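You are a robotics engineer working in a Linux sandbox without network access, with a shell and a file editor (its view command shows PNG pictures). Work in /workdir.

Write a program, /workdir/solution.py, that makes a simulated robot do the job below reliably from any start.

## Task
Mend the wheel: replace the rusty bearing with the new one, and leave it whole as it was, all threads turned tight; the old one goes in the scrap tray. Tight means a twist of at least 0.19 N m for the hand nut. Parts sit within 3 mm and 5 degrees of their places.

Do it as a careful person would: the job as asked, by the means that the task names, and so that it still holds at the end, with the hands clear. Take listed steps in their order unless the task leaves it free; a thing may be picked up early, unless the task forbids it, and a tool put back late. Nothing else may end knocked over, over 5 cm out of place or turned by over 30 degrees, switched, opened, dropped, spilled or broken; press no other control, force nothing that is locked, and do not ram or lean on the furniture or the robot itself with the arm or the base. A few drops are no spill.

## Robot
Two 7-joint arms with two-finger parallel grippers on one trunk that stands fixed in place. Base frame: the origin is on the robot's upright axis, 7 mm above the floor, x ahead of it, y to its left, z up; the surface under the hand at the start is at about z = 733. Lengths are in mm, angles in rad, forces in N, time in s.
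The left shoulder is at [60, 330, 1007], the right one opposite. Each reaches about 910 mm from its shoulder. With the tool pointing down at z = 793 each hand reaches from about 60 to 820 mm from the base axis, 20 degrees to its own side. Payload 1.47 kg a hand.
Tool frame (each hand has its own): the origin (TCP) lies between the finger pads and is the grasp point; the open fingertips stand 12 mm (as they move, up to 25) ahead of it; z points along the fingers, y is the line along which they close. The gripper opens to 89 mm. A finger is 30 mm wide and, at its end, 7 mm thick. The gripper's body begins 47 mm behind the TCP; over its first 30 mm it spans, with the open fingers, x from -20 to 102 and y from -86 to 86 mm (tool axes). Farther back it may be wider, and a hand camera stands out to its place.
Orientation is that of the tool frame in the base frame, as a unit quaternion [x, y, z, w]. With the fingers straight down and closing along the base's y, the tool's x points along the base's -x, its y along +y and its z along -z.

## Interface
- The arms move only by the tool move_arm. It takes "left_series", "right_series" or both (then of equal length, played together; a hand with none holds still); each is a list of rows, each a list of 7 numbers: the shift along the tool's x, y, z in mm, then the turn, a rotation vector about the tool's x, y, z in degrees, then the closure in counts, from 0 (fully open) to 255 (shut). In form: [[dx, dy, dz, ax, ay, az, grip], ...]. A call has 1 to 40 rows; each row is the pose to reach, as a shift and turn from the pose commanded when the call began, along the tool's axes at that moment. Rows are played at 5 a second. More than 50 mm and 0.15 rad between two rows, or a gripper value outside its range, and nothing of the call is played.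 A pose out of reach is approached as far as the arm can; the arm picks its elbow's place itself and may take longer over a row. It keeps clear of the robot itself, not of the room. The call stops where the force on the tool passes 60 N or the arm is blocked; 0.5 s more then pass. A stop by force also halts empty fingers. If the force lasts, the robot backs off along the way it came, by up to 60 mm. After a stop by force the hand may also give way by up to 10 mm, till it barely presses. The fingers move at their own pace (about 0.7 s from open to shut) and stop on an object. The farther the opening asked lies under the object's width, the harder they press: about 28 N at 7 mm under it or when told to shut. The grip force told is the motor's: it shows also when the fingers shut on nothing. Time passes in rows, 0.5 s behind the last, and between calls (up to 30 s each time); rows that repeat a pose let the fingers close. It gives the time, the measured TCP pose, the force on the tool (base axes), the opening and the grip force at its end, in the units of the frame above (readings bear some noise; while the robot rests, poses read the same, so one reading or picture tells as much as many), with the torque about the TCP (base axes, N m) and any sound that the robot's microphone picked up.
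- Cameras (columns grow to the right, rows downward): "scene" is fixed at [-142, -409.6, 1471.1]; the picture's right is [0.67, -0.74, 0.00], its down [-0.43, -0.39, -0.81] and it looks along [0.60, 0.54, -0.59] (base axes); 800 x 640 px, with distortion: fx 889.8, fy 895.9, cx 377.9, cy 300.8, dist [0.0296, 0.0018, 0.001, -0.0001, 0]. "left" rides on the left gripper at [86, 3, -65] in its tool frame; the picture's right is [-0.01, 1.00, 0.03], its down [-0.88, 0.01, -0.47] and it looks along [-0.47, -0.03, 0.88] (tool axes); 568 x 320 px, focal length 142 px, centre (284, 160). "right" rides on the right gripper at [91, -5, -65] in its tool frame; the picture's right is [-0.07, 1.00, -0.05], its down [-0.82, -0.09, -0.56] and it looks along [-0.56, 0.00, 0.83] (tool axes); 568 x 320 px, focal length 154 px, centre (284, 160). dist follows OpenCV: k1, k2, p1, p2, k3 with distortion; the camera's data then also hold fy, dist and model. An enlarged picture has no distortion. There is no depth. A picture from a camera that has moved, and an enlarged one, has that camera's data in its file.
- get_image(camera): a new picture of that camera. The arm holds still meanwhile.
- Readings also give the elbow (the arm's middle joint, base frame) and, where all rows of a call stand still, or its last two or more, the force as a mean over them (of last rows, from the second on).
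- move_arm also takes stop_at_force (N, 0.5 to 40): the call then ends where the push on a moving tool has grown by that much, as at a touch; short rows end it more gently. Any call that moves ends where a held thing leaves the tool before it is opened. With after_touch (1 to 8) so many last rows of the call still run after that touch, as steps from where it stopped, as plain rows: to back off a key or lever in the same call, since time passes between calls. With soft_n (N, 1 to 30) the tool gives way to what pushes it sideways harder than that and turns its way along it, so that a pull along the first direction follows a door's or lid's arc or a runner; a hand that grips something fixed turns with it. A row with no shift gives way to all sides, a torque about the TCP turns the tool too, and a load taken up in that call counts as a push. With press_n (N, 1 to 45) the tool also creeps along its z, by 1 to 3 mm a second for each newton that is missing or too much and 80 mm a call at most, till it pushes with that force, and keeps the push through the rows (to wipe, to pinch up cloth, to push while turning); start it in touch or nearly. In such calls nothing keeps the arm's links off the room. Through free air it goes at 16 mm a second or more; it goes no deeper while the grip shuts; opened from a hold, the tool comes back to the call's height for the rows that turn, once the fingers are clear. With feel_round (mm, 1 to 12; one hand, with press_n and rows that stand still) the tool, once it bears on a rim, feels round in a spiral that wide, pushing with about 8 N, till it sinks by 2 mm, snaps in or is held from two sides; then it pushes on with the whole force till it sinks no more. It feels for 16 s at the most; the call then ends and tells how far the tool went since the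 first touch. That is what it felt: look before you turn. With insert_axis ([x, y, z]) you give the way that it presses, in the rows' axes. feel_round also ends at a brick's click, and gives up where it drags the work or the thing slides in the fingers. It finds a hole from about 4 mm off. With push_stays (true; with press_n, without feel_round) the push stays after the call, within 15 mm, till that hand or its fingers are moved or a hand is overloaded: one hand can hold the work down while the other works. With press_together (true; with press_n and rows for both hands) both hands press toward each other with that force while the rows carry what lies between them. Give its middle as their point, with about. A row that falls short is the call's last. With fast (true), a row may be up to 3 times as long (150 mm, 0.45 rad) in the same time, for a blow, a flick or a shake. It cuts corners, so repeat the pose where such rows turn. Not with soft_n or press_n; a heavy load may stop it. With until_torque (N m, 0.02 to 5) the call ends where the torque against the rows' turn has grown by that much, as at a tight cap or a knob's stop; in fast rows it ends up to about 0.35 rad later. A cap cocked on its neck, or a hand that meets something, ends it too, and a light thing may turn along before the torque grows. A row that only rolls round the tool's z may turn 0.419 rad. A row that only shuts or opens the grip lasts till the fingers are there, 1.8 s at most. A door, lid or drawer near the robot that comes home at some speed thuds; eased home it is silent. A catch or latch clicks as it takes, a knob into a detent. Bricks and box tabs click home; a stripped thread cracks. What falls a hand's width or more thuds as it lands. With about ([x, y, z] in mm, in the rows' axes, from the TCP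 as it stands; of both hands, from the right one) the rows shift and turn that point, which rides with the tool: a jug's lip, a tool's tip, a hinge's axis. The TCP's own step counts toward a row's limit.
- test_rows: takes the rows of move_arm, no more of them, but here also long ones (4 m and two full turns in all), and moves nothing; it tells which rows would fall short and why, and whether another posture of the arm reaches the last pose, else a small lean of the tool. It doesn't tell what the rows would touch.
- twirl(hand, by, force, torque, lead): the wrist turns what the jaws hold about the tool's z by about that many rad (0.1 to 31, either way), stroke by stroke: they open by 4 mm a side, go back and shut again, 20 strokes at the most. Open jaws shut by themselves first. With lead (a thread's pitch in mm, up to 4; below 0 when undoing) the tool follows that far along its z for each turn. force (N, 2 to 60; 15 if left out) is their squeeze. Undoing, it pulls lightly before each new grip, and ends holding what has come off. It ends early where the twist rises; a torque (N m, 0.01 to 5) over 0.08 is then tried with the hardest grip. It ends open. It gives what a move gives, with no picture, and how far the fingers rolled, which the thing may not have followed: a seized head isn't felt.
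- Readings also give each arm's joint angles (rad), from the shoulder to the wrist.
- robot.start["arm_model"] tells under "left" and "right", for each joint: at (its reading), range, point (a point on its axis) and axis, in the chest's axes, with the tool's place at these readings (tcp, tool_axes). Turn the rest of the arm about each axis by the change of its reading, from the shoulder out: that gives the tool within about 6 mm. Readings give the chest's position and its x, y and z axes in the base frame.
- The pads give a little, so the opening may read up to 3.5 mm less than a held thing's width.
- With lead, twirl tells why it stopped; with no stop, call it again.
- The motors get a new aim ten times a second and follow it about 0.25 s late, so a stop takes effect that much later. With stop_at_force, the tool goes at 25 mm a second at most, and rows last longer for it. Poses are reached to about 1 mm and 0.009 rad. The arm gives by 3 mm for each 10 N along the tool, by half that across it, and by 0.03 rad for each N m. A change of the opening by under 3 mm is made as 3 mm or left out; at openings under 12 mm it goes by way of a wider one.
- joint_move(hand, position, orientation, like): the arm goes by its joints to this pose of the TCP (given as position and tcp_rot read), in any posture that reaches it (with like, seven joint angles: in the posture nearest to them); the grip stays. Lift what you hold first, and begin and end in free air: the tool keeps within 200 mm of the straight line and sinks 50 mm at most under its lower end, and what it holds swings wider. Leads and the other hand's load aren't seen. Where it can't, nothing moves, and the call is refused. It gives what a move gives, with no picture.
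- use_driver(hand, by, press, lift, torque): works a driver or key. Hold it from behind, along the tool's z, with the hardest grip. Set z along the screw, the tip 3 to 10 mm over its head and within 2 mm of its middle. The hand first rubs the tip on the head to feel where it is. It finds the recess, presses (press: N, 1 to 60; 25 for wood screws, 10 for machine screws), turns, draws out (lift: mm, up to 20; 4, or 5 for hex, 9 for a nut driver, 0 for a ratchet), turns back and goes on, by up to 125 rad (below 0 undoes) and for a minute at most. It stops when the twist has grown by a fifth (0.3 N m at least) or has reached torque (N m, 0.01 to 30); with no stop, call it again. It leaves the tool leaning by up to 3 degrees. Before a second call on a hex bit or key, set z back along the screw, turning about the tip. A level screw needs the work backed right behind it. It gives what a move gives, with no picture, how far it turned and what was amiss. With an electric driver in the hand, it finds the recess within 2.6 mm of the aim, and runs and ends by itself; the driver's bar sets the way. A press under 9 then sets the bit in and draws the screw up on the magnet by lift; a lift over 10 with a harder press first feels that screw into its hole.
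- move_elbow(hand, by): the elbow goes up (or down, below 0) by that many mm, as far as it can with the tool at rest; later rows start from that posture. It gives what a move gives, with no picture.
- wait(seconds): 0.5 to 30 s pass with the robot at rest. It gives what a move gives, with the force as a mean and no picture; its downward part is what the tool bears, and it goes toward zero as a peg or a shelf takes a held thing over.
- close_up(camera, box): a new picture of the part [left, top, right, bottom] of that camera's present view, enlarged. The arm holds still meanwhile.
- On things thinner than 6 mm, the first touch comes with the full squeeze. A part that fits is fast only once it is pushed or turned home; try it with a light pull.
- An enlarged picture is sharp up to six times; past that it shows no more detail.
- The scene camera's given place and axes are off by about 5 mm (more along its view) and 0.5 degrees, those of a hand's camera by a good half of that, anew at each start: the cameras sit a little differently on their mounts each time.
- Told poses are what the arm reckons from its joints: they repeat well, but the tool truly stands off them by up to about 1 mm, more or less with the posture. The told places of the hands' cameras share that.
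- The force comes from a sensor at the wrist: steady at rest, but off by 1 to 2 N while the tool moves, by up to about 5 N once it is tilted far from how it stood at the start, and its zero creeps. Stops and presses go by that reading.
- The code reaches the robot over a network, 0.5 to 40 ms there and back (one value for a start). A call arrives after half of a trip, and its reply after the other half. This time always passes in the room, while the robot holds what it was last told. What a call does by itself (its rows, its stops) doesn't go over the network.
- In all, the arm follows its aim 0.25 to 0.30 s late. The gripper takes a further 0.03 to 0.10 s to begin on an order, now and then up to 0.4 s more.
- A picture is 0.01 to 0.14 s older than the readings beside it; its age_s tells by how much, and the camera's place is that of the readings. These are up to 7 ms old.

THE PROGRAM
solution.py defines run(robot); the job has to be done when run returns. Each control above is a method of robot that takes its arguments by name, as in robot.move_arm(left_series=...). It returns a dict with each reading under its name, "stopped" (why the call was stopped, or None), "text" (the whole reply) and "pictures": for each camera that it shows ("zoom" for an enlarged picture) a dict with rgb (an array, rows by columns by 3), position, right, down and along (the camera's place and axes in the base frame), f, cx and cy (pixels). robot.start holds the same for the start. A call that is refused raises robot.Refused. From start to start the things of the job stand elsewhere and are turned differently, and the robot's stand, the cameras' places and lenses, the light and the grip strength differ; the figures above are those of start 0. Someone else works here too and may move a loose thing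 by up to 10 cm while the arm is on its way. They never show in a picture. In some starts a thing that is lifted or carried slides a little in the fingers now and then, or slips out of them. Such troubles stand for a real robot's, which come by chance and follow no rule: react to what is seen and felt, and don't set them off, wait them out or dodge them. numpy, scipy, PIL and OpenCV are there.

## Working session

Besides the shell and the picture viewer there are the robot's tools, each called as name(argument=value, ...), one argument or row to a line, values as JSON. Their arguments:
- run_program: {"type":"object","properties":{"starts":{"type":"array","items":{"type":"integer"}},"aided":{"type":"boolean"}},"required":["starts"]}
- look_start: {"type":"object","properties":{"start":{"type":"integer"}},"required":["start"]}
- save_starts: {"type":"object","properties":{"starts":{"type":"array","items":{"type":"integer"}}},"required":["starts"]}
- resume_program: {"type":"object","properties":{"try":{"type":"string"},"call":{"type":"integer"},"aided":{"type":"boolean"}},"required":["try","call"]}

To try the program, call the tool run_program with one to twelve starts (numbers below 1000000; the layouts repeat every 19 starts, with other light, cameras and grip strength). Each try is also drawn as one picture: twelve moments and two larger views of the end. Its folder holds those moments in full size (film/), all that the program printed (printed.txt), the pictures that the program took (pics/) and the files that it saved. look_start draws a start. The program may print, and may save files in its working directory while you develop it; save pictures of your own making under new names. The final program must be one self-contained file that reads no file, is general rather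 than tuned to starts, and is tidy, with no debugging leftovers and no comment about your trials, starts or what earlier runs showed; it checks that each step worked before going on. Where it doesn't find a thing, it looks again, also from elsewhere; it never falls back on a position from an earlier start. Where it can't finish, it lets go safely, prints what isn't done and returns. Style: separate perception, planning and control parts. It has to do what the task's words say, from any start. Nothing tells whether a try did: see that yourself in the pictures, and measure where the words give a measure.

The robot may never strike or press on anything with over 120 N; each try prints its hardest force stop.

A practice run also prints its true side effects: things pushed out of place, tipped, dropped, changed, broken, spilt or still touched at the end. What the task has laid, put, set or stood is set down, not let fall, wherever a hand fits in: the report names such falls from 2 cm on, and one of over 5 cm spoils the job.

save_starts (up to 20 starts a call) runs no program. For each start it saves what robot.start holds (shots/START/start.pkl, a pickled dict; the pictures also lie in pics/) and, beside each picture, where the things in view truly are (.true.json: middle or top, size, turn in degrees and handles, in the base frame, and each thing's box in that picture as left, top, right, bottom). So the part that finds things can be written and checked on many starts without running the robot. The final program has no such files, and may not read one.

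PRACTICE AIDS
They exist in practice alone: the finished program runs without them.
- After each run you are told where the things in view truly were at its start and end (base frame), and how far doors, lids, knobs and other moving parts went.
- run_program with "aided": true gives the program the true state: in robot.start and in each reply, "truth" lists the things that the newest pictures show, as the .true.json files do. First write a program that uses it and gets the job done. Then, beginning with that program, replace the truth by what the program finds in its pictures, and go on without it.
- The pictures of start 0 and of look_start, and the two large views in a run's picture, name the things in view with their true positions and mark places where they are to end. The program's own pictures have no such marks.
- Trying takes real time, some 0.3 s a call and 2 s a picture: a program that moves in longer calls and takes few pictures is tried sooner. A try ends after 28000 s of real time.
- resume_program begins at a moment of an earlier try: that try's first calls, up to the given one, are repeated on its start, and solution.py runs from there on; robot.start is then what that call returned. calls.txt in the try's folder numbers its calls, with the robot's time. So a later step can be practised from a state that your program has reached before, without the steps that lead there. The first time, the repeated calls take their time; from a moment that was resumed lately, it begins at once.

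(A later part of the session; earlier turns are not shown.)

```bash
cd /workdir && ls runs | tail -15 && cat runs/049_start306/printed.txt | head -40 && grep -n "def free_spot" -A75 src/21_site.py
```

```text
048_start234
048_start243
048_start254
049_start300
049_start301
049_start302
049_start303
049_start304
049_start305
049_start306
049_start307
049_start308
049_start309
049_start310
049_start311
Setback: there is no free place on the bench
Setback: there is no free place on the bench
Setback: there is no free place on the bench
Setback: there is no free place on the bench
Setback: there is no free place on the bench
Setback: there is no free place on the bench
Setback: there is no free place on the bench
Setback: there is no free place on the bench
Setback: there is no free place on the bench
Setback: there is no free place on the bench
Setback: there is no free place on the bench
Setback: there is no free place on the bench
Setback: there is no free place on the bench
Setback: there is no free place on the bench
Setback: there is no free place on the bench
Setback: there is no free place on the bench
Setback: there is no free place on the bench
Setback: there is no free place on the bench
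Setback: there is no free place on the bench
Setback: there is no free place on the bench
Setback: there is no free place on the bench
Setback: there is no free place on the bench
Setback: there is no free place on the bench
Setback: there is no free place on the bench
Setback: there is no free place on the bench
Not done: the rusty bearing is not in the scrap tray; the new bearing is not in the wheel; the cap is not fast in its place.
280:    def free_spot(self, radius, users, reserved=()):
281-        """A roomy place on the bench that suits all these pairs of arm and hold. reserved are posts to be kept free."""
282-        spots = self.bench.cells[::4, ::4].reshape(-1, 3)
283-        spots = spots[(self.bench.depth_inside(spots) > max(55, radius + 5)) & (self.depth_in_tray(spots) < 0)]
284-        obstacles = Obstacles(self)
285-        stack = (*self.on_axle(0), WHOLE_STACK.radius * self.scale)
286-        posts = np.vstack([obstacles.known, obstacles.unknown, stack, *reserved])
287-        room = (flat_distance(spots[:, None], posts) - posts[:, 3]).min(axis=1) - radius
288-        merit = np.minimum(room, 38) + 0.15 * np.minimum(self.bench.depth_inside(spots) - radius, 80)
289-        merit -= 0.12 * np.max([reach.stretch(spots) for reach, _ in users], axis=0)
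290-        merit -= 0.4 * np.minimum(self.clutter_under_way(spots, radius + 10), 20)
291-        order = np.argsort(0.04 * flat_distance(spots, self.stack.frame.p) - merit)
292-        for spot in spots[order[room[order] > 3]]:
293-            if (all(reach.allows(hold.pose(spot, reach.easy_heading(spot, hold.tilt)), 12) for reach, hold in users)
294-                    and all(self.has_room(*user, spot) for user in users)):
295-                return spot
296-        raise Trouble("there is no free place on the bench")
297-
298-    def tray_spot(self, reach, hold):
299-        """The place nearest the tray's middle at which this arm can set a bearing down, or None."""
300-        shifts = sorted(lattice(self.tray.frame.R.T[:2], 20, 10), key=np.linalg.norm)
301-        return next((spot for spot in self.tray_floor + shifts if self.has_room(reach, hold, spot)), None)
302-
303-    def way_out(self, reach, pose, shell):
304-        """The pose near this one to which a tool with these outer points gets, and from which it rises, most freely."""
305-        obstacles, points = Obstacles(self, near=pose.p), pose.frame.outer(shell)
306-
307-        def room(way):
308-            shifts = [share * way for share in (0.2, 0.4, 0.7)] + [way + rise * UP for rise in (0, 20, 40, 60)]
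309-            return sum(np.sqrt(np.clip(obstacles.gap(points + shift), 0, 9)) for shift in shifts) + way[2] / 40
310-
311-        ways = [40 * unit(aside + rise * UP) for aside in unit(lattice(FLAT, 1, 1)) for rise in (0.1, 1, 4)]
312-        return pose.shifted(max(ways, key=lambda way: room(way) + min(reach.spare(pose.shifted(way)), 8) / 8))
313-
314-    def way_into_open(self, part):
315-        """The level shift that brings a part farthest from the things beside it."""
316-        obstacles, points = Obstacles(self, part, part.foot), part.hull[::5]
317-        return max(28 * unit(lattice(FLAT, 2, 1)),
318-                   key=lambda way: sum(obstacles.sure_gap(points + share * way) for share in (0.2, 0.5, 1)))
319-
320-    def drag_pose(self, reach, part, way):
321-        """The pose with the shut fingertips on that side of a part's top to which it is to be drawn, or None."""
322-        for tilt, share in ((0, 0.3), (0, 0.7), (0, 1.05), (30, 0.7), (45, 0.7)):
323-            hold = replace(Hold.by_tips("drag", 0, part.height, tilt), play=0)
324-            spot = part.foot + share * part.radius * unit(way)
325-            if self.has_room(reach, hold, spot, None, part):
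326-                return self.best_pose(reach, hold, spot, None, part)
327-        return None
328-
329-    def _clear_height(self, obstacles, pose, shell):
330-        """How high a tool with these outer points must be to pass over all things at this place."""
331-        points = pose.at_height(0).frame.outer(shell)
332-        for height in self.bench.z + 58 - points[:, 2].min() + np.arange(0, 300, 3.0):
333-            if all(obstacles.gap(points + (height + rise) * UP) > 12 for rise in (0, 30, 60)):
334-                return height
335-        raise Trouble("there is no clear way")
336-
337-    def route(self, start, goal, shell):
338-        """Poses that lead up from start, in an arch over all things and down to goal."""
339-        if flat_distance(start.p, goal.p) < 8 and start.angle_to(goal) < 8:
340-            return [goal]
341-        obstacles, poses = Obstacles(self), [start] + start.steps_to(goal, 15, 10)
342-        heights = ndimage.maximum_filter1d([self._clear_height(obstacles, pose, shell) for pose in poses], 5)
343-        heights[[0, -1]] = np.maximum(heights[[0, -1]], [start.p[2], goal.p[2]])
344-        corners = [0]
345-        while corners[-1] < len(poses) - 1:
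346-            last = corners[-1]
347-            ahead = range(len(poses) - 1, last, -1)
348-            corners.append(max(ahead, key=lambda i: round((heights[i] - heights[last]) / (i - last), 1)))
349-        return [poses[i].at_height(heights[i]) for i in corners] + [goal]
350-
351-
352-class Rescue:
353-    """Grips for a part that lies in any way, each with the tilt at which it is then set down.
354-
355-    A part that is let go with less than most_lean is taken to right itself.
```

```bash
cd /workdir && cat src/40_job.py
```

```text
# ======================================================================================
# The job
# ======================================================================================

class Crew:
    """Both hands at the bench: getting about, and finding out where things are."""
    LOOKOUTS = ((-130, 200, 300), (-20, 215, 270), (-220, 150, 240))

    def __init__(self, robot):
        self.link = Link(robot)
        self.hands = [Hand(self.link, name) for name in ("left", "right")]
        self.site = self.worker = None
        self.surveys = 0
        self.missing = []
        self.tray_checked = False

    def other(self, hand):
        return self.hands[hand is self.hands[0]]

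    @staticmethod
    def spare(hand, spot):
        return hand.reach.spare(Pose(spot + 130 * UP, 0)) - 8

    def hand_for(self, spot, preferred):
        if self.spare(preferred, spot) > 0:
            return preferred
        return max(self.hands, key=lambda hand: self.spare(hand, spot))

    def rest_pose(self, hand):
        spot = np.array([300.0, hand.side * 480, self.site.bench.z + 310])
        return Pose(spot, hand.reach.outward(spot))

    def unwind(self, hand):
        """Bring an arm back into its first posture, from well above the bench."""
        with contextlib.suppress(Trouble):
            self.rest(hand)
        with contextlib.suppress(Trouble):
            if hand.pose.p[2] > self.site.bench.z + 150:
                hand.unwind()

    def rest(self, hand):
        pose = self.rest_pose(hand)
        if np.linalg.norm(hand.pose.p - pose.p) > 10:
            hand.travel(*self.site.route(hand.pose, pose, hand.shell))

    def go(self, hand, goal):
        """Bring a hand to a pose, with the other one out of the way."""
        self.rest(self.other(hand))
        if hand.twisted and not hand.part:
            self.unwind(hand)
        hand.travel(*self.site.route(hand.pose, goal, hand.shell), step=30 if hand.part else 45)
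        hand.check_hold()

    def look_out(self, foot, offset):
        """Put both hands where their cameras overlook the bench, and return what they see."""
        for hand in sorted(self.hands, key=lambda hand: hand.side * hand.pose.p[1]):
            spot = foot + np.multiply(offset, [1, hand.side, 1])
            pose = Pose(spot, hand.reach.outward(spot), 40)
            hand.set_opening(FULL_OPENING)
            if self.site:
                while Obstacles(self.site).gap(pose.frame.outer(hand.shell)) < 25:
                    pose = pose.shifted(-10 * self.site.bench.sides[-1][0])
                hand.travel(*self.site.route(hand.pose, pose, hand.shell))
            else:
                hand.travel(pose)
        return [hand.camera.look() for hand in self.hands]

    def survey(self):
        """Find the wheel, the bench and the tray."""
        cameras = [hand.camera for hand in self.hands]
        views = [camera.look() for camera in (*cameras, Camera(self.link, "scene"))]
        foot = spot_wheel(views)
        self.surveys += 1
        views = self.look_out(foot, self.LOOKOUTS[0 if self.surveys % 2 else 2]) + views
        for camera, *own in zip(cameras, views, views[2:]):
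            camera.mount = mount_from_fingers(camera.finger_views())
            for view in own:
                view.frame = view.told @ camera.mount
        close = [camera.close_up(foot + 90 * UP, 100, view) for camera, view in zip(cameras, views)]
        guesses = [Sighting(WHOLE_STACK, upright(*foot), scale) for scale in (0.9, 0.95, 1.0)]
        stack = scan(close, guesses, lattice(np.eye(3), 30, 3), 1.6)[0]
        stack = refine(close, stack, np.eye(3), resize=True, reaches=(4, 2.5, 1.5, 1.2))
        dbg("far", stack.frame.p, stack.scale, stack.score)
        if stack.score < 0.4:
            raise Trouble("the wheel is not to be seen")
        site = Site(Bench(views, stack.frame.p), stack)
        self.map_bench(site, views)
        self.site, self.worker = site, max(self.hands, key=lambda hand: self.spare(hand, foot))

    def map_bench(self, site, views):
        cells = site.bench.cells[::2, ::2]
        covered = site.bench.covered(views, site.girth)[::2, ::2]
        likely = (ndimage.uniform_filter(covered * 1.0, 22) > 0.2) & (flat_distance(cells, site.stack.frame.p) > 90)
        if not likely.any():
            raise Trouble("the tray is not to be seen")
        tray = spot_tray(views, cells[likely] + TRAY_HEIGHT * UP)
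        if not site.tray or scan(views, [site.tray], lattice(FLAT, 6, 2), 2.2)[0].score < 0.6 * tray.score:
            site.tray = tray
        for part in list(site.loose):
            if covered[flat_distance(cells, part.foot) < part.radius].mean() < 0.15:
                self.note_missing(part)
        site.keep_clutter(cells[covered])
        dbg("map", site.tray.frame.p, site.tray.scale, site.tray.score, [(round(bearing_of(n)), d) for n, d in site.bench.sides])

    def gauge(self):
        """Feel the bench's height, fit the stack and the working camera to each other, then the other camera."""
        site, hand = self.site, self.worker
        hold = Hold.by_tips("feel", 30, 0)
        pose = site.best_pose(hand.reach, hold, site.free_spot(40, [(hand.reach, hold)]))
        hand.set_opening(30)
        self.go(hand, pose.shifted(58 * UP))
        rise = hand.touch_down(pose, doubt=8)
        dbg("bench", site.bench.z, rise)
        if rise > 8:
            site.shun(pose.at_height(site.bench.z).p)
            raise Trouble("something lies where the bench seemed bare")
        views = []
        for swing in (-110, 110, 0):
            self.hover_over_axle(swing)
            views.append(hand.camera.close_up(site.on_axle(100), 70))
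        stack = refine(views, site.stack, np.eye(3), resize=True, reaches=(3, 1.8))
        stack = replace(stack, frame=upright(*stack.frame.p[:2], site.bench.z + rise))
        hand.camera.mount, site.stack = mount_from_stack(hand.camera.finger_views(), views, stack, hand.camera.mount)
        dbg("stack", site.stack.frame.p, site.stack.scale, site.stack.score)
        site.bench.foot[2] += rise
        site.tray = site.tray.shifted(rise * UP)
        for name, part in site.mounted.items():
            part.seen = site.seated(SEATS[name])
        self.look_out(site.bench.foot, self.LOOKOUTS[0])
        camera = self.other(hand).camera
        views = [camera.close_up(site.on_axle(90), 100)]
        camera.mount = mount_from_stack(camera.finger_views(), views, site.stack, camera.mount)[0]
        dbg("helper", scored(views, site.stack).score, camera.mount.p, Rotation.from_matrix(camera.mount.R).as_rotvec(degrees=True))

    def hover_over_axle(self, swing=0.0):
        spot = self.site.on_axle(0) + 185 * UP
        self.worker.set_opening(FULL_OPENING)
        self.go(self.worker, Pose(spot, self.worker.reach.outward(spot) + swing))

    def note_missing(self, part):
        if part in self.site.loose:
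            self.site.loose.remove(part)
        self.missing.append(part)

    def refute(self, part):
        part.not_at.append(part.seen.middle)
        self.note_missing(part)
        raise Trouble(f"the {part.name} is not where it seemed to be")

    def passes_for(self, part, found, view):
        """Whether a find has the part's colour and is not some other part."""
        site = self.site
        alike = [other.seen.middle for other in (*site.loose, *site.mounted.values())
                 if other is not part and other.seen.shape is not WHEEL
                 and (other in site.loose or other.seen.shape is found.shape)]
        warm = found.shape in (CAP, SPACER) or part.name == "rusty bearing"
        return ((found.warmth(view) > RUSTY) == warm and found.middle[2] > site.bench.z - 2
                and all(np.linalg.norm(middle - found.middle) > 12 for middle in alike))

    def finds(self, part, wides):
        """The best fit of a part at each place where it may lie, and how many times as good as a chance fit that is."""
        site, shape, surfaces = self.site, part.seen.shape, self.site.surfaces(part)
        places = sorted(site.hiding_places(), key=lambda place: flat_distance(place, part.seen.middle) - place[2] / 10)
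        on_bench = [part.seen.middle] + [place for place in places if site.over_floor(place) < 13.5]
        for standing, place in [(True, place) for place in on_bench] + [(False, place) for place in places]:
            views = [hand.camera.close_up(place, shape.radius + 32, wide)
                     for hand, wide in zip(self.hands, wides) if wide.sees(place)]
            for view in views if standing else views[1:]:
                if standing:
                    found = find_standing([view], shape, site.scale, place - site.over_floor(place) * UP, 30)
                else:
                    found = find_fallen([each.expect(surfaces) for each in views], shape, site.scale, place, 24, 4)
                dbg("  cand", standing, place, found.middle, found.axis, round(found.score, 2), round(found.warmth(view), 2))
                if self.passes_for(part, found, view):
                    yield found, found.score / (0.28 if standing else 0.17) * 0.6 ** part.times_not_at(found.middle)

    def search(self, part):
        """Look for a part from one lookout after the other. After each look in vain, a find must be more convincing."""
        site, best, best_merit = self.site, None, 1.1
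        enough = 1.7 + 0.45 * len(part.not_at)
        for offset in self.LOOKOUTS:
            wides = self.look_out(site.bench.foot, offset)
            self.map_bench(site, wides)
            for found, merit in self.finds(part, wides):
                if merit > best_merit:
                    best, best_merit = found, merit
                if merit > enough + 0.4:
                    break
            if best_merit > enough:
                break
        if not best:
            raise Trouble(f"the {part.name} is not to be seen")
        dbg("found", part.name, best.middle, best.axis, best.score)
        part.seen, part.missed = best, []
        self.missing.remove(part)
        site.loose.append(part)
        site.keep_clutter(site.clutter)

    def look_at_seat(self, name):
        """See the topmost part on the axle from above. Returns its fit and the view."""
        site, part = self.site, self.site.mounted[name]
        self.hover_over_axle()
        seated = site.seated(SEATS[name])
        view = self.worker.camera.close_up(seated.middle + 4 * UP, seated.shape.radius + 16)
        found = find_on_axle(view, site.stack, name, site.mounted)
        off = found.frame.p - site.on_axle(SEATS[name].foot)
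        dbg("seat", name, off, "lean", round(found.lean, 1), round(found.score, 2), "warmth", round(found.warmth(view), 2))
        if found.score < 0.45:
            self.note_missing(site.mounted.pop(name))
            raise Trouble(f"the {part.name} is not on the axle")
        part.seen = seated.shifted(off).turned(bearing_of(found.frame.R[:, 0]) * UP)
        return found, view

    def look_under_nut(self):
        """See how far the washer is off the axle's line. Each of two views tells the share that lies across it."""
        site, hand, shares = self.site, self.worker, []
        seat = site.on_axle(SEATS["washer"].foot)
        for swing in (0, -90 * hand.side):
            self.hover_over_axle(swing)
            found = find_on_axle(hand.camera.close_up(seat + 4 * UP, 36), site.stack, "washer", site.mounted)
            shares.append((found.frame.p - seat) @ hand.tool.R[:, 1])
        dbg("under nut", np.array(shares))
        return np.hypot(*shares)

    def look_at_standing(self, hand, part, hold):
        """Hover over a loose part and see just where it stands. Returns whether it stands the expected way up."""
        site, flipped = self.site, part.flipped
        spot = np.array([*part.foot[:2], site.tray_floor[2] if site.lies_in_tray(part) else site.bench.z])
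        pose = site.best_pose(hand.reach, hold, spot, part=part)
        hand.set_opening(hold.width + 30)
        self.go(hand, pose.at_height(spot[2] + max(part.height + 50, 82)))
        view = hand.camera.close_up(spot + part.height / 2 * UP, part.radius + 20)
        found = find_standing([view], part.seen.shape, site.scale, spot, 16)
        dbg("standing", part.name, found.middle, found.middle - part.seen.middle, found.axis[2], round(found.score, 2), "warmth", round(found.warmth(view), 2))
        if found.score < 0.3:
            self.refute(part)
        part.seen, part.awkward = found, found.score < (0.8 if found.shape is CAP else 0.52)
        return part.flipped == flipped and not part.awkward

    def look_at_fallen(self, hand, part):
        """See from several sides just how a part lies. Wood looks like brass, so the spacer must always fit well."""
        site, middle, views = self.site, part.seen.middle, []
        hand.set_opening(FULL_OPENING)
        for pose in site.viewpoints(hand.reach, part):
            self.go(hand, pose)
            views.append(hand.camera.close_up(middle, part.seen.shape.radius + 22).expect(site.surfaces(part), 0.4))
        found = find_fallen(views, part.seen.shape, site.scale, middle, 15, 9)
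        dbg("fallen", part.name, found.middle, found.middle - middle, found.axis, round(found.score, 2), len(views))
        if found.score < (0.32 if part.times_not_at(middle) and found.shape is not SPACER else 0.47):
            self.refute(part)
        part.seen = found
        if site.over_floor(part.foot) < 2.5:
            part.seen = found.shifted(-site.over_floor(part.foot) * UP)

    def look_at_tray(self):
        """Make sure of the tray's place from above."""
        site, hand = self.site, self.hand_for(self.site.tray_floor, self.worker)
        heading = hand.reach.outward(site.tray.frame.p)
        hand.set_opening(FULL_OPENING)
        self.go(hand, Pose(site.tray.frame.p + turn(heading * UP) @ [-60, 0, 155], heading, 10))
        view = hand.camera.look()
        places = site.tray.frame.p + lattice(FLAT, 120, 4)
        tray = spot_tray([view], places[flat_distance(places, site.stack.frame.p) > 90])
        dbg("tray", tray.frame.p, tray.frame.p - site.tray.frame.p, tray.scale, tray.score)
        if tray.score < 0.4:
            self.map_bench(site, self.look_out(site.bench.foot, self.LOOKOUTS[0]))
            raise Trouble("the tray is not to be seen")
        site.tray = refine([view], tray, FLAT, [UP], resize=True, reaches=(4, 2))
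        site.keep_clutter(site.clutter)
        self.tray_checked = True


class Job(Crew):
    """The repair, as a series of steps that each start from what is known by then.

    wanted tells which part belongs in each seat, fast how many seats, from the bottom, are done with,
    driven which part was last pressed or screwed home, tries how often the topmost was checked,
    and in_hub which bearing has left the axle together with the wheel.
    """
    STEPS, SETBACKS = 150, 25
    PUSH_FITS = {"wheel": 38, "upper bearing": 27, "cap": 0}  # the opening at which the fingertips bear on each
< truncated lines 282-408 >
...ite.free_spot(part.seen.shape.radius * site.scale, users, reserved))

    def scrap(self, hand):
        site, hold = self.site, hand.hold
        spot = site.tray_spot(hand.reach, hold) if self.tray_checked else None
        if spot is None:
            return self.park(hand)
        self.tray_checked = False
        self.set_down(hand, spot)
        self.look_at_standing(hand, self.rusty, hold)

    def turn_over(self, giver):
        """Pass a part from hand to hand, which leaves it the other way up."""
        site, taker, part = self.site, self.other(giver), giver.part
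        place, across = np.array([400.0, 0, site.bench.z + 260]), np.array([0.0, giver.side, 0])
        while site.bench.depth_inside(place) < 100 and place[0] < min(site.stack.frame.p[0] - 120, 540):
            place[0] += 10
        self.go(giver, Pose(place + 60 * across, -90 * giver.side))
        giver.travel(Pose(place + 25 * across, -90 * giver.side, 90, 45))
        if part.seen.shape is CAP:
            hold = Hold.by_tips("cap", giver.hold.width, 9.5 * site.scale)
        else:
            hold = site.hold_for("bearing's body" if part.flipped else "upper bearing", on_bench=False)
        facing = Pose(place, -90 * taker.side, 90, 45)
        middle = facing.frame.R @ (hold.foot - [0, 0, part.height / 2])
        pose = replace(facing, p=replace(part.seen, frame=giver.tool @ giver.carried).middle - middle)
        taker.set_opening(FULL_OPENING)
        taker.travel(pose.shifted(-120 * across), pose.shifted(-30 * across))
        giver.check_hold()
        dbg("offered", offered(giver, taker))
        taker.set_opening(hold.width + hold.play)
        if taker.move(pose, stop_at_force=8):
            raise Trouble("the hands met")
        taker.close_on(hold.width)
        giver.let_go()
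        taker.note_hold(part, hold)
        self.part_hands()

    def part_hands(self):
        """Draw back the hands that face each other, and let their fingers point down again."""
        for hand in sorted(self.hands, key=lambda hand: hand.part is not None):
            if hand.pose.tilt > 65 or hand.pose.roll:
                back = hand.pose.shifted([0, (10 if hand.part else 100) * hand.side, 0])
                hand.travel(back, step=20)
                hand.travel(Pose(back.p, hand.reach.outward(back.p)) if hand.part else self.rest_pose(hand))
            if hand.part:
                hand.part.seen = replace(hand.part.seen, frame=hand.tool @ hand.carried)

    # ---- at the axle ----

    def take_from_seat(self, name, swing=0.0):
        """Grip the topmost part on the axle, with the wrist swung about that far round; the nut by its flats."""
        site, hand, part = self.site, self.worker, self.site.mounted[name]
        hold = site.hold_for(name, on_bench=False)
        heading = hand.reach.easy_heading(part.foot, hold.tilt) + swing + (0, 15, -15)[len(part.missed) % 3]
        if name == "nut":
            heading = hand.middle_heading + swing
            heading += wrap(bearing_of(part.seen.frame.R[:, 0]) + 22.5 - heading, 45)
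        pose = hold.pose(part.foot, heading)
        hand.set_opening(hold.width + hold.play)
        hand.travel(pose.at_height(hand.pose.p[2]), pose.at_height(part.foot[2] + part.height + 34), step=20)
        part.missed.append(pose)
        hand.take(part, hold, pose)

    def lift_off(self, name):
        site, hand = self.site, self.worker
        way = site.on_axle(AXLE.height)[2] + 8 - hand.tool.outer(hand.hold.foot)[2]
        if name in ("lower bearing", "spacer"):
            hand.work_free(way)
        else:
            hand.lift(way, step=3 if name == "cap" else 8)
        site.mounted.pop(name).missed = []

    def take_off(self, name):
        hand, part = self.worker, self.site.mounted[name]
        self.fast, self.driven, self.tries = min(self.fast, len(self.site.mounted) - 1), None, 0
        found, view = self.look_at_seat(name)
        if name == "lower bearing" or name == "upper bearing" and found.warmth(view) > RUSTY:
            self.rusty, self.wanted[name], part.name = part, self.new, "rusty bearing"
        self.take_from_seat(name, -hand.STROKE / 2 * (name == "nut"))
        if name == "nut":
            hand.unscrew()
        self.lift_off(name)

    def look_in_hand(self, hand):
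        """Make sure that the held part is still as it was gripped, and allow for its having slid straight down."""
        guess = replace(hand.part.seen, frame=hand.tool @ hand.carried)
        kept, slid = find_in_hand(hand.camera.close_up(guess.middle, guess.shape.radius + 12), guess)
        lean = np.degrees(np.arccos(min(slid.axis @ guess.axis, 1)))
        dbg("held", hand.part.name, round(kept.score, 2), round(slid.score, 2), (slid.middle - guess.middle) @ hand.tool.R, round(lean, 1))
        if slid.score > kept.score + 0.15:
            sunk = guess.middle[2] - slid.middle[2]
            if flat_distance(slid.middle, guess.middle) > 2.5 or lean > 5 or sunk > 6:
                raise Trouble(f"the {hand.part.name} has slid in the fingers")
            hand.hold = replace(hand.hold, foot=hand.hold.foot - max(sunk, 0) * upward(hand.hold.tilt))

    def put_on(self, name):
        """Lower the held part along the axle until it bears. Where it catches, work it on for as long as it sinks."""
        site, hand, seat = self.site, self.worker, SEATS[name]
        over = site.on_axle(AXLE.height) + 8 * UP
        self.go(hand, hand.hold.pose(over, hand.reach.easy_heading(over, hand.hold.tilt)))
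        if name == "nut":
            hand.travel(hand.hold.pose(over, hand.middle_heading + hand.STROKE / 2))
        hand.hold = replace(hand.hold, use="again")
        self.look_in_hand(hand)
        site.mounted[name], self.driven, self.tries, self.link.snaps = hand.part, None, 0, 0
        first_touch = hand.hold.pose(site.on_axle(seat.foot + (11 if name == "nut" else 0)), hand.pose.heading)
        rises = []
        while len(rises) < 6 or rises[-1] < rises[-3] - 3:
            if len(rises) % 3 == 1:
                hand.feel_in()
            elif rises:
                hand.twist_in(first_touch.heading + 14 * (-1) ** len(rises))
            rises.append(hand.touch_down(hand.pose.at_height(first_touch.p[2]), force=5))
            dbg("put on", name, rises[-1])
            if rises[-1] < 4:
                return self.drive_home(name)
        self.lift_off(name)
        raise Trouble(f"the {hand.part.name} does not go down to its seat")

    def drive_home(self, name):
        site, hand = self.site, self.worker
        home = hand.hold.pose(site.on_axle(SEATS[name].foot), hand.pose.heading)
        self.driven = None
        if name == "nut":
            hand.screw_on(home)
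        elif name in self.PUSH_FITS:
            hand.press(30, home.p[2] - 1)
        self.driven = name if name != "cap" or self.link.snaps else None
        hand.let_go()
        hand.lift(site.bench.z + 185 - hand.pose.p[2], step=15)

    def slacken_nut(self):
        self.take_from_seat("nut", -Hand.STROKE / 2)
        self.driven = None
        self.worker.turn_back()
        self.worker.let_go()
        self.worker.lift(30)

    def centre_washer(self):
        """Shut the fingers on the washer from two sides, about the axle."""
        site, hand = self.site, self.worker
        for swing in (90, 0):
            site.mounted["washer"].seen = site.seated(SEATS["washer"])
            self.take_from_seat("washer", swing)
            hand.let_go()
            hand.lift(12)

    def press_from_above(self, name, depth):
        """Press a push fit home with the fingertips, by this depth at most."""
        hand, part = self.worker, self.site.mounted[name]
        width = self.PUSH_FITS[name] * self.site.scale
        pose = Hold.by_tips("press", width, part.height).pose(part.foot, hand.pose.heading)
        hand.set_opening(width)
        hand.travel(pose.at_height(max(hand.pose.p[2], pose.p[2] + 8)), pose.shifted(8 * UP), step=20, dwell=3)
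        hand.touch_down(pose, force=5)
        hand.press(48, hand.tool.p[2] - depth)
        self.driven = name if name != "cap" or self.link.snaps else None
        hand.lift(10)

    def make_fast(self, name):
        """Check the topmost part, and see to it if it does not sit as it should."""
        site = self.site
        found = self.look_at_seat(name)[0]
        off, cocked = found.frame.p - site.on_axle(SEATS[name].foot), name == "wheel" and found.lean > 1.5
        self.tries += 1
        if name == "nut":
            if self.driven != name:
                self.take_from_seat(name, Hand.STROKE / 2)
                return self.drive_home(name)
            if off[2] > 3:
                self.fast -= 1
                self.take_off(name)
                return self.park(self.worker)
            if self.tries < 5 and self.look_under_nut() > 1.7:
                self.slacken_nut()
                return self.centre_washer()
        elif name == "washer":
            if np.linalg.norm(off) > 1.2 and self.tries < 3:
                return self.centre_washer()
        elif off[2] > 5:
            self.take_from_seat(name)
            return self.lift_off(name)
        elif name in self.PUSH_FITS and (off[2] > 1.3 or cocked or self.driven != name) and self.tries < 3:
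            return self.press_from_above(name, 5 if cocked or name == "cap" else off[2] - 0.3)
        self.fast, self.tries = len(site.mounted), 0

    # ---- the order of work ----

    def fetch(self, part, name):
        """Take up a part from the bench with a grip that suits what comes next; name is its seat, if any."""
        by_top = "cap's rim" if part.seen.shape is CAP else "upper bearing" if part.flipped else "bearing's body"
        if name is None:
            self.pick_up(self.hand_for(part.foot, self.hand_for(self.site.tray_floor, self.worker)), part, by_top)
        elif part.flipped != SEATS[name].flipped:
            self.pick_up(self.hand_for(part.foot, self.other(self.worker)), part, by_top)
        else:
            self.pick_up(self.hand_for(part.foot, self.worker), part, name)

    def deliver(self, hand, name):
        """Bring the held part to where it belongs now; name is the seat that is to be filled next."""
        part, use = hand.part, hand.hold.use
        if use == "rescue":
            self.park(hand)
        elif part is self.rusty:
            self.scrap(hand)
        elif self.strays or not self.scrapped or part is not self.wanted.get(name):
            self.park(hand)
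        elif part.flipped != SEATS[name].flipped:
            self.turn_over(hand)
        elif hand is self.worker and use == name:
            self.put_on(name)
        else:
            self.park(hand)

    def step(self):
        """Do the next thing that is to be done. Returns whether there was one."""
        site = self.site
        if site is None:
            self.survey()
            self.new = Part("new bearing", self.site.seated(SEATS["lower bearing"]))
            self.missing.append(self.new)
            return True
        empty = next((name for name in SEATS if name not in site.mounted), None)
        holder = next((hand for hand in self.hands if hand.part), None)
        if holder:
            self.deliver(holder, empty)
        elif not self.wanted:
            self.gauge()
            self.wanted = dict(site.mounted)
        elif self.missing:
            self.search(self.missing[0])
        elif self.strays:
            self.rescue(self.strays[0])
        elif not self.tray_checked:
            self.look_at_tray()
        elif self.rusty is None or self.rusty in site.mounted.values():
            self.take_off(self.top)
        elif not self.scrapped:
            self.fetch(self.rusty, None)
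        elif self.in_hub and empty == "upper bearing":
            site.mounted[empty], self.in_hub = self.in_hub, None
        elif self.fast < len(site.mounted):
            self.make_fast(self.top)
        elif empty:
            self.fetch(self.wanted[empty], empty)
        else:
            return False
        return True

    def recover(self):
        """After a setback: note what has been lost, and get the hands into free air."""
        site = self.site
        self.link.call("wait", seconds=1.5)
        for hand in self.hands:
            part, beside_axle = hand.part, flat_distance(hand.pose.p, site.stack.frame.p) > 15
            if part in site.mounted.values():
                if hand.has_hold:
                    hand.move(hand.pose.shifted(-AXLE.height * UP), stop_at_force=4)
                hand.let_go()
            elif part and not hand.has_hold:
                hand.let_go()
                self.note_missing(part)
            elif not part and hand.closure == hand.SHUT:
                hand.grip(hand.opening + 10)
            if hand.pose.p[2] < site.bench.z + 185:
                with contextlib.suppress(Trouble):
                    hand.move(hand.pose.backed(30) if beside_axle else hand.pose.shifted(30 * UP), stop_at_force=15)
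        self.part_hands()
        for hand in self.hands:
            if hand.hampered:
                self.unwind(hand)

    def withdraw(self):
        """Put down whatever is still held, and take the hands away from the work."""
        for hand in self.hands:
            with contextlib.suppress(Trouble):
                if hand.part:
                    self.park(hand)
            with contextlib.suppress(Trouble):
                if hand.part:
                    hand.move(hand.pose.at_height(self.site.bench.z), stop_at_force=4)
                    hand.let_go()
                self.rest(hand)

    def left_undone(self):
        if self.site is None:
            return ["nothing has been done, as the wheel and the tray were not found"]
        return (["the rusty bearing is not in the scrap tray"] * (not self.scrapped)
                + ["the new bearing is not in the wheel"] * (self.new not in self.site.mounted.values())
                + [f"the {name} is not fast in its place" for name in list(SEATS)[self.fast:]]
                + ["the cap has not snapped home"] * (self.fast == len(SEATS) and self.driven != "cap"))

    def work(self):
        setbacks, upset = 0, False
        for _ in range(self.STEPS):
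            try:
                if upset and self.site:
                    self.recover()
                upset = False
                if setbacks >= self.SETBACKS or not self.step():
                    break
            except Exception as trouble:  # whatever has gone wrong, the hands must end up safe
                dbg("TROUBLE", trouble, "" if isinstance(trouble, Trouble) else __import__("traceback").format_exc())
                print(f"Setback: {trouble}")
                setbacks, upset = setbacks + 1, True
        if self.site:
            self.withdraw()
        undone = self.left_undone()
        print("Not done: " + "; ".join(undone) + "." if undone else "The wheel is mended.")


def run(robot):
    Job(robot).work()
```

```bash
cd /workdir && sed -n 280,410p src/40_job.py
```

```text
    STEPS, SETBACKS = 150, 25
    PUSH_FITS = {"wheel": 38, "upper bearing": 27, "cap": 0}  # the opening at which the fingertips bear on each

    def __init__(self, robot):
        super().__init__(robot)
        self.new = self.rusty = self.in_hub = None
        self.wanted = {}
        self.fast, self.driven = len(SEATS), "cap"
        self.tries = self.rescues = 0

    @property
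    def scrapped(self):
        return self.rusty in self.site.loose and self.site.lies_in_tray(self.rusty)

    @property
    def top(self):
        return next(reversed(self.site.mounted))

    @property
    def strays(self):
        return [part for part in self.site.loose
                if not (self.site.stands_free(part) or part is self.rusty and self.scrapped)]

    # ---- on the bench ----

    def pick_up(self, hand, part, use):
        """Pick up a part that stands on the bench, with the grip for this use if there is room for that."""
        site = self.site
        hold = site.hold_for(use, on_bench=True)
        if site.has_room(hand.reach, hold, part.foot, None, part) and not self.look_at_standing(hand, part, hold):
            return
        headings = bearing_of(part.seen.frame.R[:, 0]) + np.arange(22.5, 360, 45) if use == "nut" else None
        if not site.has_room(hand.reach, hold, part.foot, headings, part):
            part.awkward = True
            return
        pose = site.best_pose(hand.reach, hold, part.foot, headings, part)
        hand.set_opening(hold.width + hold.play)
        hand.travel(pose.at_height(hand.pose.p[2]), pose.at_height(part.foot[2] + max(part.height, 20) + 34), step=20)
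        part.missed.append(pose)
        hand.take(part, hold, pose, from_bench=GRIPS[use][1] < 2)
        part.missed, part.not_at, self.rescues = [], [], 0
        site.loose.remove(part)
        hand.lift(30)

    def rescue(self, part):
        """Pick up a part that has fallen or lies awkwardly. The hands take turns at trying."""
        site = self.site
        if len(part.missed) > 3 and self.may_uncover(part):
            return self.uncover()
        if len(part.missed) > 4:
            self.refute(part)
        self.rescues += 1
        hand = self.hand_for(part.foot, self.worker if self.rescues % 3 else self.other(self.worker))
        self.look_at_fallen(hand, part)
        if site.stands_free(part):
            return
        grip = Rescue(site, hand.reach, part, most_lean=40 if self.rescues % 2 else 26).best()
        if not grip or len(part.missed) == 3 and site.over_floor(part.foot) < 3:
            return self.make_room(hand, part)
        pose, hold = grip
        dbg("rescue", pose, hold)
        part.missed.append(pose)
        hand.set_opening(hold.width + hold.play)
        self.go(hand, pose.backed(30))
        hand.take(part, hold, pose, from_bench=site.over_floor(pose.frame.outer(gripper_points(hold.width))) < 1)
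        part.missed, part.not_at, part.awkward = [], [], False
        site.loose.remove(part)
        site.shun(part.foot)
        on_axle = flat_distance(part.foot, site.stack.frame.p) < 12
        out = pose.at_height(site.bench.z + 200) if on_axle else site.way_out(hand.reach, pose, hand.shell)
        hand.travel(out, stop_at_force=25)

    def make_room(self, hand, part):
        """Draw a part that the fingers cannot get round into the open, or else take away what is over it."""
        way = self.site.way_into_open(part)
        for each in (hand, self.other(hand)):
            pose = self.site.drag_pose(each.reach, part, way)
            if pose:
                return self.drag(each, part, pose, way)
        if not self.may_uncover(part):
            raise Trouble(f"no hand gets at the {part.name}")
        self.uncover()

    def may_uncover(self, part):
        """Whether to take the wheel from over a part. Once pressed on, it would pull the lower bearing along."""
        return self.site.lies_under_wheel(part) and self.wanted["lower bearing"] is not self.new

    def uncover(self):
        """Take the next part off the stack, to get under the wheel. A bearing that was pressed in stays in the hub."""
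        if self.top == "upper bearing" and self.scrapped:
            self.in_hub = self.site.mounted.pop(self.top)
        self.take_off(self.top)

    def drag(self, hand, part, pose, way):
        dbg("drag", way, pose.p, pose.heading)
        part.missed.append(pose)
        hand.set_opening(0)
        self.go(hand, pose.shifted(30 * UP))
        hand.touch_down(pose)
        hand.wipe(way)
        hand.lift(30)
        part.seen = part.seen.shifted(0.6 * way)

    def set_down(self, hand, spot):
        part, pose = hand.part, self.site.best_pose(hand.reach, hand.hold, spot)
        self.site.shun(spot)
        self.go(hand, pose.shifted(40 * UP))
        dbg("set down", part.name, spot, pose.heading)
        if all(hand.touch_down(pose, force) > hand.hold.sag for force in (3, 6.5)):
            hand.hold = replace(hand.hold, sag=hand.tool.p[2] - pose.p[2] + 3)
            raise Trouble(f"the {part.name} met something on its way down")
        hand.let_go()
        hand.lift(50, step=15)
        if part.seen.lean < 42:
            part.seen = part.seen.turned(unit(np.cross(part.seen.axis * part.seen.axis[2], UP)) * part.seen.lean)
        part.seen = part.seen.shifted(spot - part.foot)
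        self.site.loose.append(part)
        self.site.keep_clutter(self.site.clutter)

    def park(self, hand):
        """Set the held part down where the hand that needs it next can take it."""
        site, part, reserved = self.site, hand.part, []
        if "wheel" in site.mounted and self.rusty is None:
            user = self.worker.reach, site.hold_for("wheel", on_bench=True)
            reserved = [(*site.free_spot(site.girth, [user]), site.girth)]
        use = next((name for name, wanted in self.wanted.items() if wanted is part), "bearing's body")
        taker = self.hand_for(site.tray_floor, hand) if part is self.rusty else self.worker
        users = [(hand.reach, hand.hold), (taker.reach, site.hold_for(use, on_bench=True))]
        self.set_down(hand, site.free_spot(part.seen.shape.radius * site.scale, users, reserved))

    def scrap(self, hand):
```

```bash
cd /workdir && sed -n 1,280p src/21_site.py
```

```text
def upward(tilt):
    """The upward direction in the frame of a tool at this tilt."""
    return Pose(UP, 0, tilt).frame.R[2]


@dataclass(frozen=True)
class Hold:
    """How a part sits in the fingers, and what that grip is good for.

    foot is the middle of its underside in the tool's frame, tilt the tool's tilt for setting it down,
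    play by how much more than the part's width the fingers open, and sag how far it may have slid down.
    regrip lists the turns from this grip's heading at which there must be room for taking the part again.
    """
    use: str
    foot: np.ndarray
    tilt: float
    width: float
    play: float = 14.0
    sag: float = 9.0
    regrip: tuple = ()

    @staticmethod
    def by_tips(use, width, tips, tilt=0.0):
        """The hold that has the fingers' lowest point at this height over the part's underside."""
        return Hold(use, np.array([-15.0 * np.sign(tilt), 0, tip_reach(width)]) - tips * upward(tilt), tilt, width)

    def pose(self, spot, heading):
        return Pose(spot - Pose(spot, heading, self.tilt).frame.R @ self.foot, heading, self.tilt)


# Width, fingertip height and tilt of each grip. The lower bearing is taken aslant, so that the
# axle's tip passes in front of the palm. The last two leave the lower end free for the other hand.
GRIPS = {"cap": (26, 3.5, 0), "nut": (37, 3, 0), "washer": (51.5, -1, 0), "upper bearing": (43.7, 12.7, 0),
         "wheel": (49.6, 33, 0), "spacer": (28, 15.5, 0), "lower bearing": (43.7, -2, 40),
         "bearing's body": (34.8, 11, 0), "cap's rim": (26, 13.5, 0)}
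# Radius, lower end and upper end of the wall by which a fallen part can be gripped.
WALLS = {CAP: (13, 0, 16), NUT: (19, 0, 13), WASHER: (25.8, 0, 4), BEARING: (21.9, 0, 9), SPACER: (14, 0, 29.6),
         WHEEL: (24.8, 29, 52)}


def gripper_points(opening):
    """Points on the outside of the gripper, in its own frame."""
    half, tip = opening / 2, tip_reach(opening)
    rings = [((-15, -7, 0, 7, 15), (half, half + 7), (tip,)), ((-15, 0, 15), (half, half + 7), (tip - 12,)),
             ((-15, 15), (half, half + 13), (tip - 25, tip - 40)), ((-14, 14), (half + 25,), (tip - 48,)),
             ((-20, 20), np.linspace(10, 62 + 0.27 * opening, 5), (-47, -77)), ((70, 90, 110), (7, 22), (-50, -80)),
             ((-70,), (10, 30), (-100,)), ((-45, 45), (8, 25), (-130, -180, -230)), ((-9, 0, 9), (2,), (-47,))]
    return np.array([(x, side * y, z) for ring in rings for x, y, z in itertools.product(*ring) for side in (-1, 1)])


@dataclass(eq=False)
class Part:
    """A part of the wheel, where it was last seen or put, and the grips and looks that have failed to find it."""
    name: str
    seen: Sighting
    missed: list = field(default_factory=list)
    not_at: list = field(default_factory=list)
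    awkward: bool = False

    @property
    def hull(self):
        return self.seen.frame.outer(self.seen.shape.hull * self.seen.scale)

    @property
    def radius(self):
        return flat_distance(self.hull, self.seen.middle).max()

    @property
    def height(self):
        return np.ptp(self.hull[:, 2])

    @property
    def foot(self):
        return np.array([*self.seen.middle[:2], self.hull[:, 2].min()])

    @property
    def flipped(self):
        return self.seen.axis[2] < 0 and self.seen.shape in (CAP, BEARING)

    def times_not_at(self, point):
        return sum(np.linalg.norm(point - spot) < 15 for spot in self.not_at)

    def distrust(self, pose):
        return 10 * sum(np.trace(pose.frame.R @ other.frame.R.T) > 2.8 for other in self.missed)


class Obstacles:
    """What the hand must keep off. Posts are upright cylinders: x, y, top and radius.

    The stack counts with its true shape, and so do the parts that lie against the one that is to be taken.
    """
    LEAFLET_LEAN = np.radians(15)

    def __init__(self, site, but=None, near=None):
        def nearby(posts):
            posts = np.reshape(posts, (-1, 4))
            return posts if near is None else posts[flat_distance(posts, near) - posts[:, 3] < 160]

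        self.foot, self.leaflet = site.stack.frame.p, site.bench.sides[-1]
        self.stack = built_up(tuple(site.mounted))
        others = [part for part in site.loose if part is not but]
        close = [part for part in others if but and flat_distance(part.foot, but.foot) < part.radius + but.radius + 10]
        self.solids = [replace(site.stack, shape=self.stack)] + [part.seen for part in close]
        plate = site.on_axle(11) + lattice([side[0] for side in site.bench.sides[:2]], 42, 14) * site.scale
        rim = site.tray.frame.outer(np.clip(TRAY.points * 1.25, -0.5, 0.5) * site.tray.scale)
        axle = [(*site.on_axle(AXLE.height), 18)] if near is None or flat_distance(near, self.foot) > 32 else []
        self.known = nearby(axle + [(*point, 8) for point in plate] + [(*point, 3) for point in rim] + [
            (*(part.foot + part.height * UP), part.radius) for part in others if part not in close])
        self.unknown = nearby([(*point[:2], site.bench.z + 34, 0) for point in site.clutter])

    @staticmethod
    def _gap_to_posts(points, posts):
        beside = flat_distance(points[:, None], posts) - posts[:, 3]
        return np.maximum(beside, points[:, 2:] - posts[:, 2]).min(initial=99)

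    def gap(self, points):
        """The least gap between these points and the stack, the leaflet and the other known things."""
        offsets, (normal, distance) = points - self.foot, self.leaflet
        leaflet = (distance - offsets @ normal) * np.cos(self.LEAFLET_LEAN) + offsets[:, 2] * np.sin(self.LEAFLET_LEAN)
        return min(self._gap_to_posts(points, self.known), leaflet.min(), *(each.gap(points) for each in self.solids))

    def sure_gap(self, points):
        """The gap that is left if things lie on all doubtful places, and a little beyond them."""
        return min(self.gap(points), self._gap_to_posts(points, self.unknown) - 10)

    def doubt(self, points):
        """Grows from 0 to 10 as the points come near places that may be covered."""
        return 6 - np.clip(self._gap_to_posts(points, self.unknown), -8, 12) / 2


class Site:
    """All that is known of the bench: what is on the axle, what lies about, and where there is room."""

    def __init__(self, bench, stack):
        self.bench, self.stack = bench, stack
        self.mounted = {name: Part(name, self.seated(seat)) for name, seat in SEATS.items()}
        self.loose = []
        self.tray = None
        self.clutter = np.zeros((0, 3))

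    @property
    def scale(self):
        return self.stack.scale

    @property
    def girth(self):
        return built_up(tuple(self.mounted)).radius * self.scale

    @property
    def tray_floor(self):
        return self.tray.frame.p - (TRAY_HEIGHT - TRAY_FLOOR) * UP

    def on_axle(self, height):
        return self.stack.frame.p + height * self.scale * UP

    def seated(self, seat):
        sighting = Sighting(seat.shape, upright(*self.on_axle(seat.foot)), self.scale)
        return sighting.turned([180 * seat.flipped, 0, 0])

    def surfaces(self, but):
        """The surfaces of the bench, the axle and all parts but one."""
        parts = [part.seen for part in (*self.mounted.values(), *self.loose) if part is not but]
        return [quads(self.bench.cells[::6, ::6] - 2 * UP)] + [
            thing.frame.outer(faces * self.scale)
            for thing in (replace(self.stack, shape=AXLE), *parts) for faces in thing.shape.surfaces]

    def hold_for(self, use, on_bench):
        width, tips, tilt = GRIPS[use]
        return Hold.by_tips(use, width * self.scale, (max(tips, 0.4) if on_bench else tips) * self.scale, tilt)

    def depth_in_tray(self, points):
        return self.tray.scale / 2 - np.abs(self.tray.frame.inner(points)[..., :2]).max(axis=-1)

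    def over_floor(self, points):
        """How far the lowest of these points is over the bench, or over the tray's floor."""
        return (points[..., 2] - np.where(self.depth_in_tray(points) > 0, self.tray_floor[2], self.bench.z)).min()

    def lies_in_tray(self, part):
        return self.depth_in_tray(part.foot) > 10 and part.foot[2] < self.tray_floor[2] + 8

    def lies_under_wheel(self, part):
        return ("wheel" in self.mounted and part.foot[2] < self.on_axle(20)[2]
                and flat_distance(part.foot, self.stack.frame.p) < self.girth + 20)

    def stands_free(self, part):
        """Whether a part stands on one end on the open bench, clear of where the wheel belongs."""
        return (abs(part.seen.axis[2]) > 0.99 and abs(part.foot[2] - self.bench.z) < 3 and len(part.missed) < 2
                and not part.awkward and self.depth_in_tray(part.foot) < 0
                and flat_distance(part.foot, self.stack.frame.p) > WHOLE_STACK.radius * self.scale + 30)

    def keep_clutter(self, points):
        """Note those of these covered places that no known thing accounts for."""
        unknown = (flat_distance(points, self.stack.frame.p) > 55) & (self.depth_in_tray(points) < -14)
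        for part in self.loose:
            unknown &= flat_distance(points, part.foot) > part.radius + 16
        self.clutter = points[unknown]

    def shun(self, spot):
        self.clutter = np.vstack([self.clutter, spot])

    def hiding_places(self):
        """Points near which a lost part may lie: unexplained patches, the stack, the tray and the parked wheel."""
        places, points = [], self.clutter
        while len(points):
            crowd = (flat_distance(points[:, None], points) < 20).sum(axis=1)
            if crowd.max() < 10:
                break
            places.append(points[crowd.argmax()] + 11 * UP)
            points = points[flat_distance(points, places[-1]) > 32]
        ring = unit(lattice(FLAT, 1, 1))
        places += list(self.on_axle(16) + 48 * ring)
        places += list(self.tray_floor + 11 * UP + 34 * ring[::2] @ self.tray.frame.R.T)
        places += [self.on_axle(height) for height in range(55, 156, 20)]
        if "wheel" in self.mounted:
            places += list(self.on_axle(99) + 48 * ring)
        for part in self.loose:
            if part.seen.shape is WHEEL:
                places += list(part.foot + 44 * UP + 48 * ring)
        return places

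    def best_pose(self, reach, hold, spot, headings=None, part=None):
        """The pose for a hold at a spot that leaves the hand the most room."""
        obstacles = Obstacles(self, part, spot)
        middle = reach.easy_heading(spot, hold.tilt)
        headings = middle + wrap(np.arange(0, 360, 10) if headings is None else headings - middle)
        shell = gripper_points(hold.width + hold.play)
        options = []
        for heading in headings:
            pose = hold.pose(spot, heading)
            poses = [pose] + [Pose(pose.p, middle + wrap(heading + swing - middle)) for swing in hold.regrip]
            if not all(map(reach.allows, poses)):
                continue
            way_down = np.vstack([each.frame.outer(shell) + rise * UP for each in poses for rise in (0, 25, 50)])
            room = min(obstacles.gap(way_down), 18)
            if room > 0:
                strain = max(abs(each.heading - middle) for each in poses) / (30 if hold.tilt > 30 else 65)
                options.append((room - strain - obstacles.doubt(way_down) - (part.distrust(pose) if part else 0), pose))
        if not options:
            raise Trouble("there is no room for the hand")
        return max(options, key=lambda option: option[0])[1]

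    def has_room(self, reach, hold, spot, headings=None, part=None):
        try:
            self.best_pose(reach, hold, spot, headings, part)
        except Trouble:
            return False
        return True

    def viewpoints(self, reach, part):
        """Three poses from which the hand's camera sees a part past the stack, from sides well apart."""
        obstacles, middle = Obstacles(self), part.seen.middle
        marks = (part.hull[::7] - self.stack.frame.p) / self.scale
        options = []
        for swing, ahead, aside in itertools.product((-100, -50, 0, 50, 100), (-90, -30, 20), (-70, 0, 70)):
            heading = reach.outward(middle) + swing
            pose = Pose(middle + turn(heading * UP) @ [ahead, aside, 75], heading, 10)
            while obstacles.gap(pose.frame.outer(gripper_points(FULL_OPENING))) < 15 and pose.p[2] < self.bench.z + 230:
                pose = pose.shifted(10 * UP)
            if flat_distance(pose.p, self.stack.frame.p) < 130:
                pose = pose.at_height(max(pose.p[2], self.bench.z + 180))
            eye = pose.frame.outer([88, 0, -65])
            if reach.spare(pose) > 5 and pose.p[2] < self.bench.z + 230:
                shown = obstacles.stack.shows(marks, (eye - self.stack.frame.p) / self.scale).mean()
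                cost = abs(swing) / 1500 + (aside != 0) * (ahead + 100) / 400
                options.append((shown - cost, unit(eye - middle), pose))
        if not options:
            raise Trouble(f"the {part.name} lies out of reach")
        chosen = []
        for _ in range(3):
            chosen.append(max(options, key=lambda option: option[0] + min(
                [0.6] + [np.linalg.norm(option[1] - other[1]) for other in chosen])))
        return sorted((option[2] for option in chosen), key=lambda pose: pose.heading)

    def clutter_under_way(self, spots, radius):
        """Over how many unexplained places a part of this radius would be carried from the axle to each spot."""
        ways, places = (spots - self.stack.frame.p)[:, :2], (self.clutter - self.stack.frame.p)[:, :2]
        along, aside = unit(ways) @ places.T, unit(ways) @ (places[:, ::-1] * [1, -1]).T
        return ((along > 100) & (along < np.linalg.norm(ways, axis=1)[:, None]) & (np.abs(aside) < radius)).sum(axis=1)

    def free_spot(self, radius, users, reserved=()):
```

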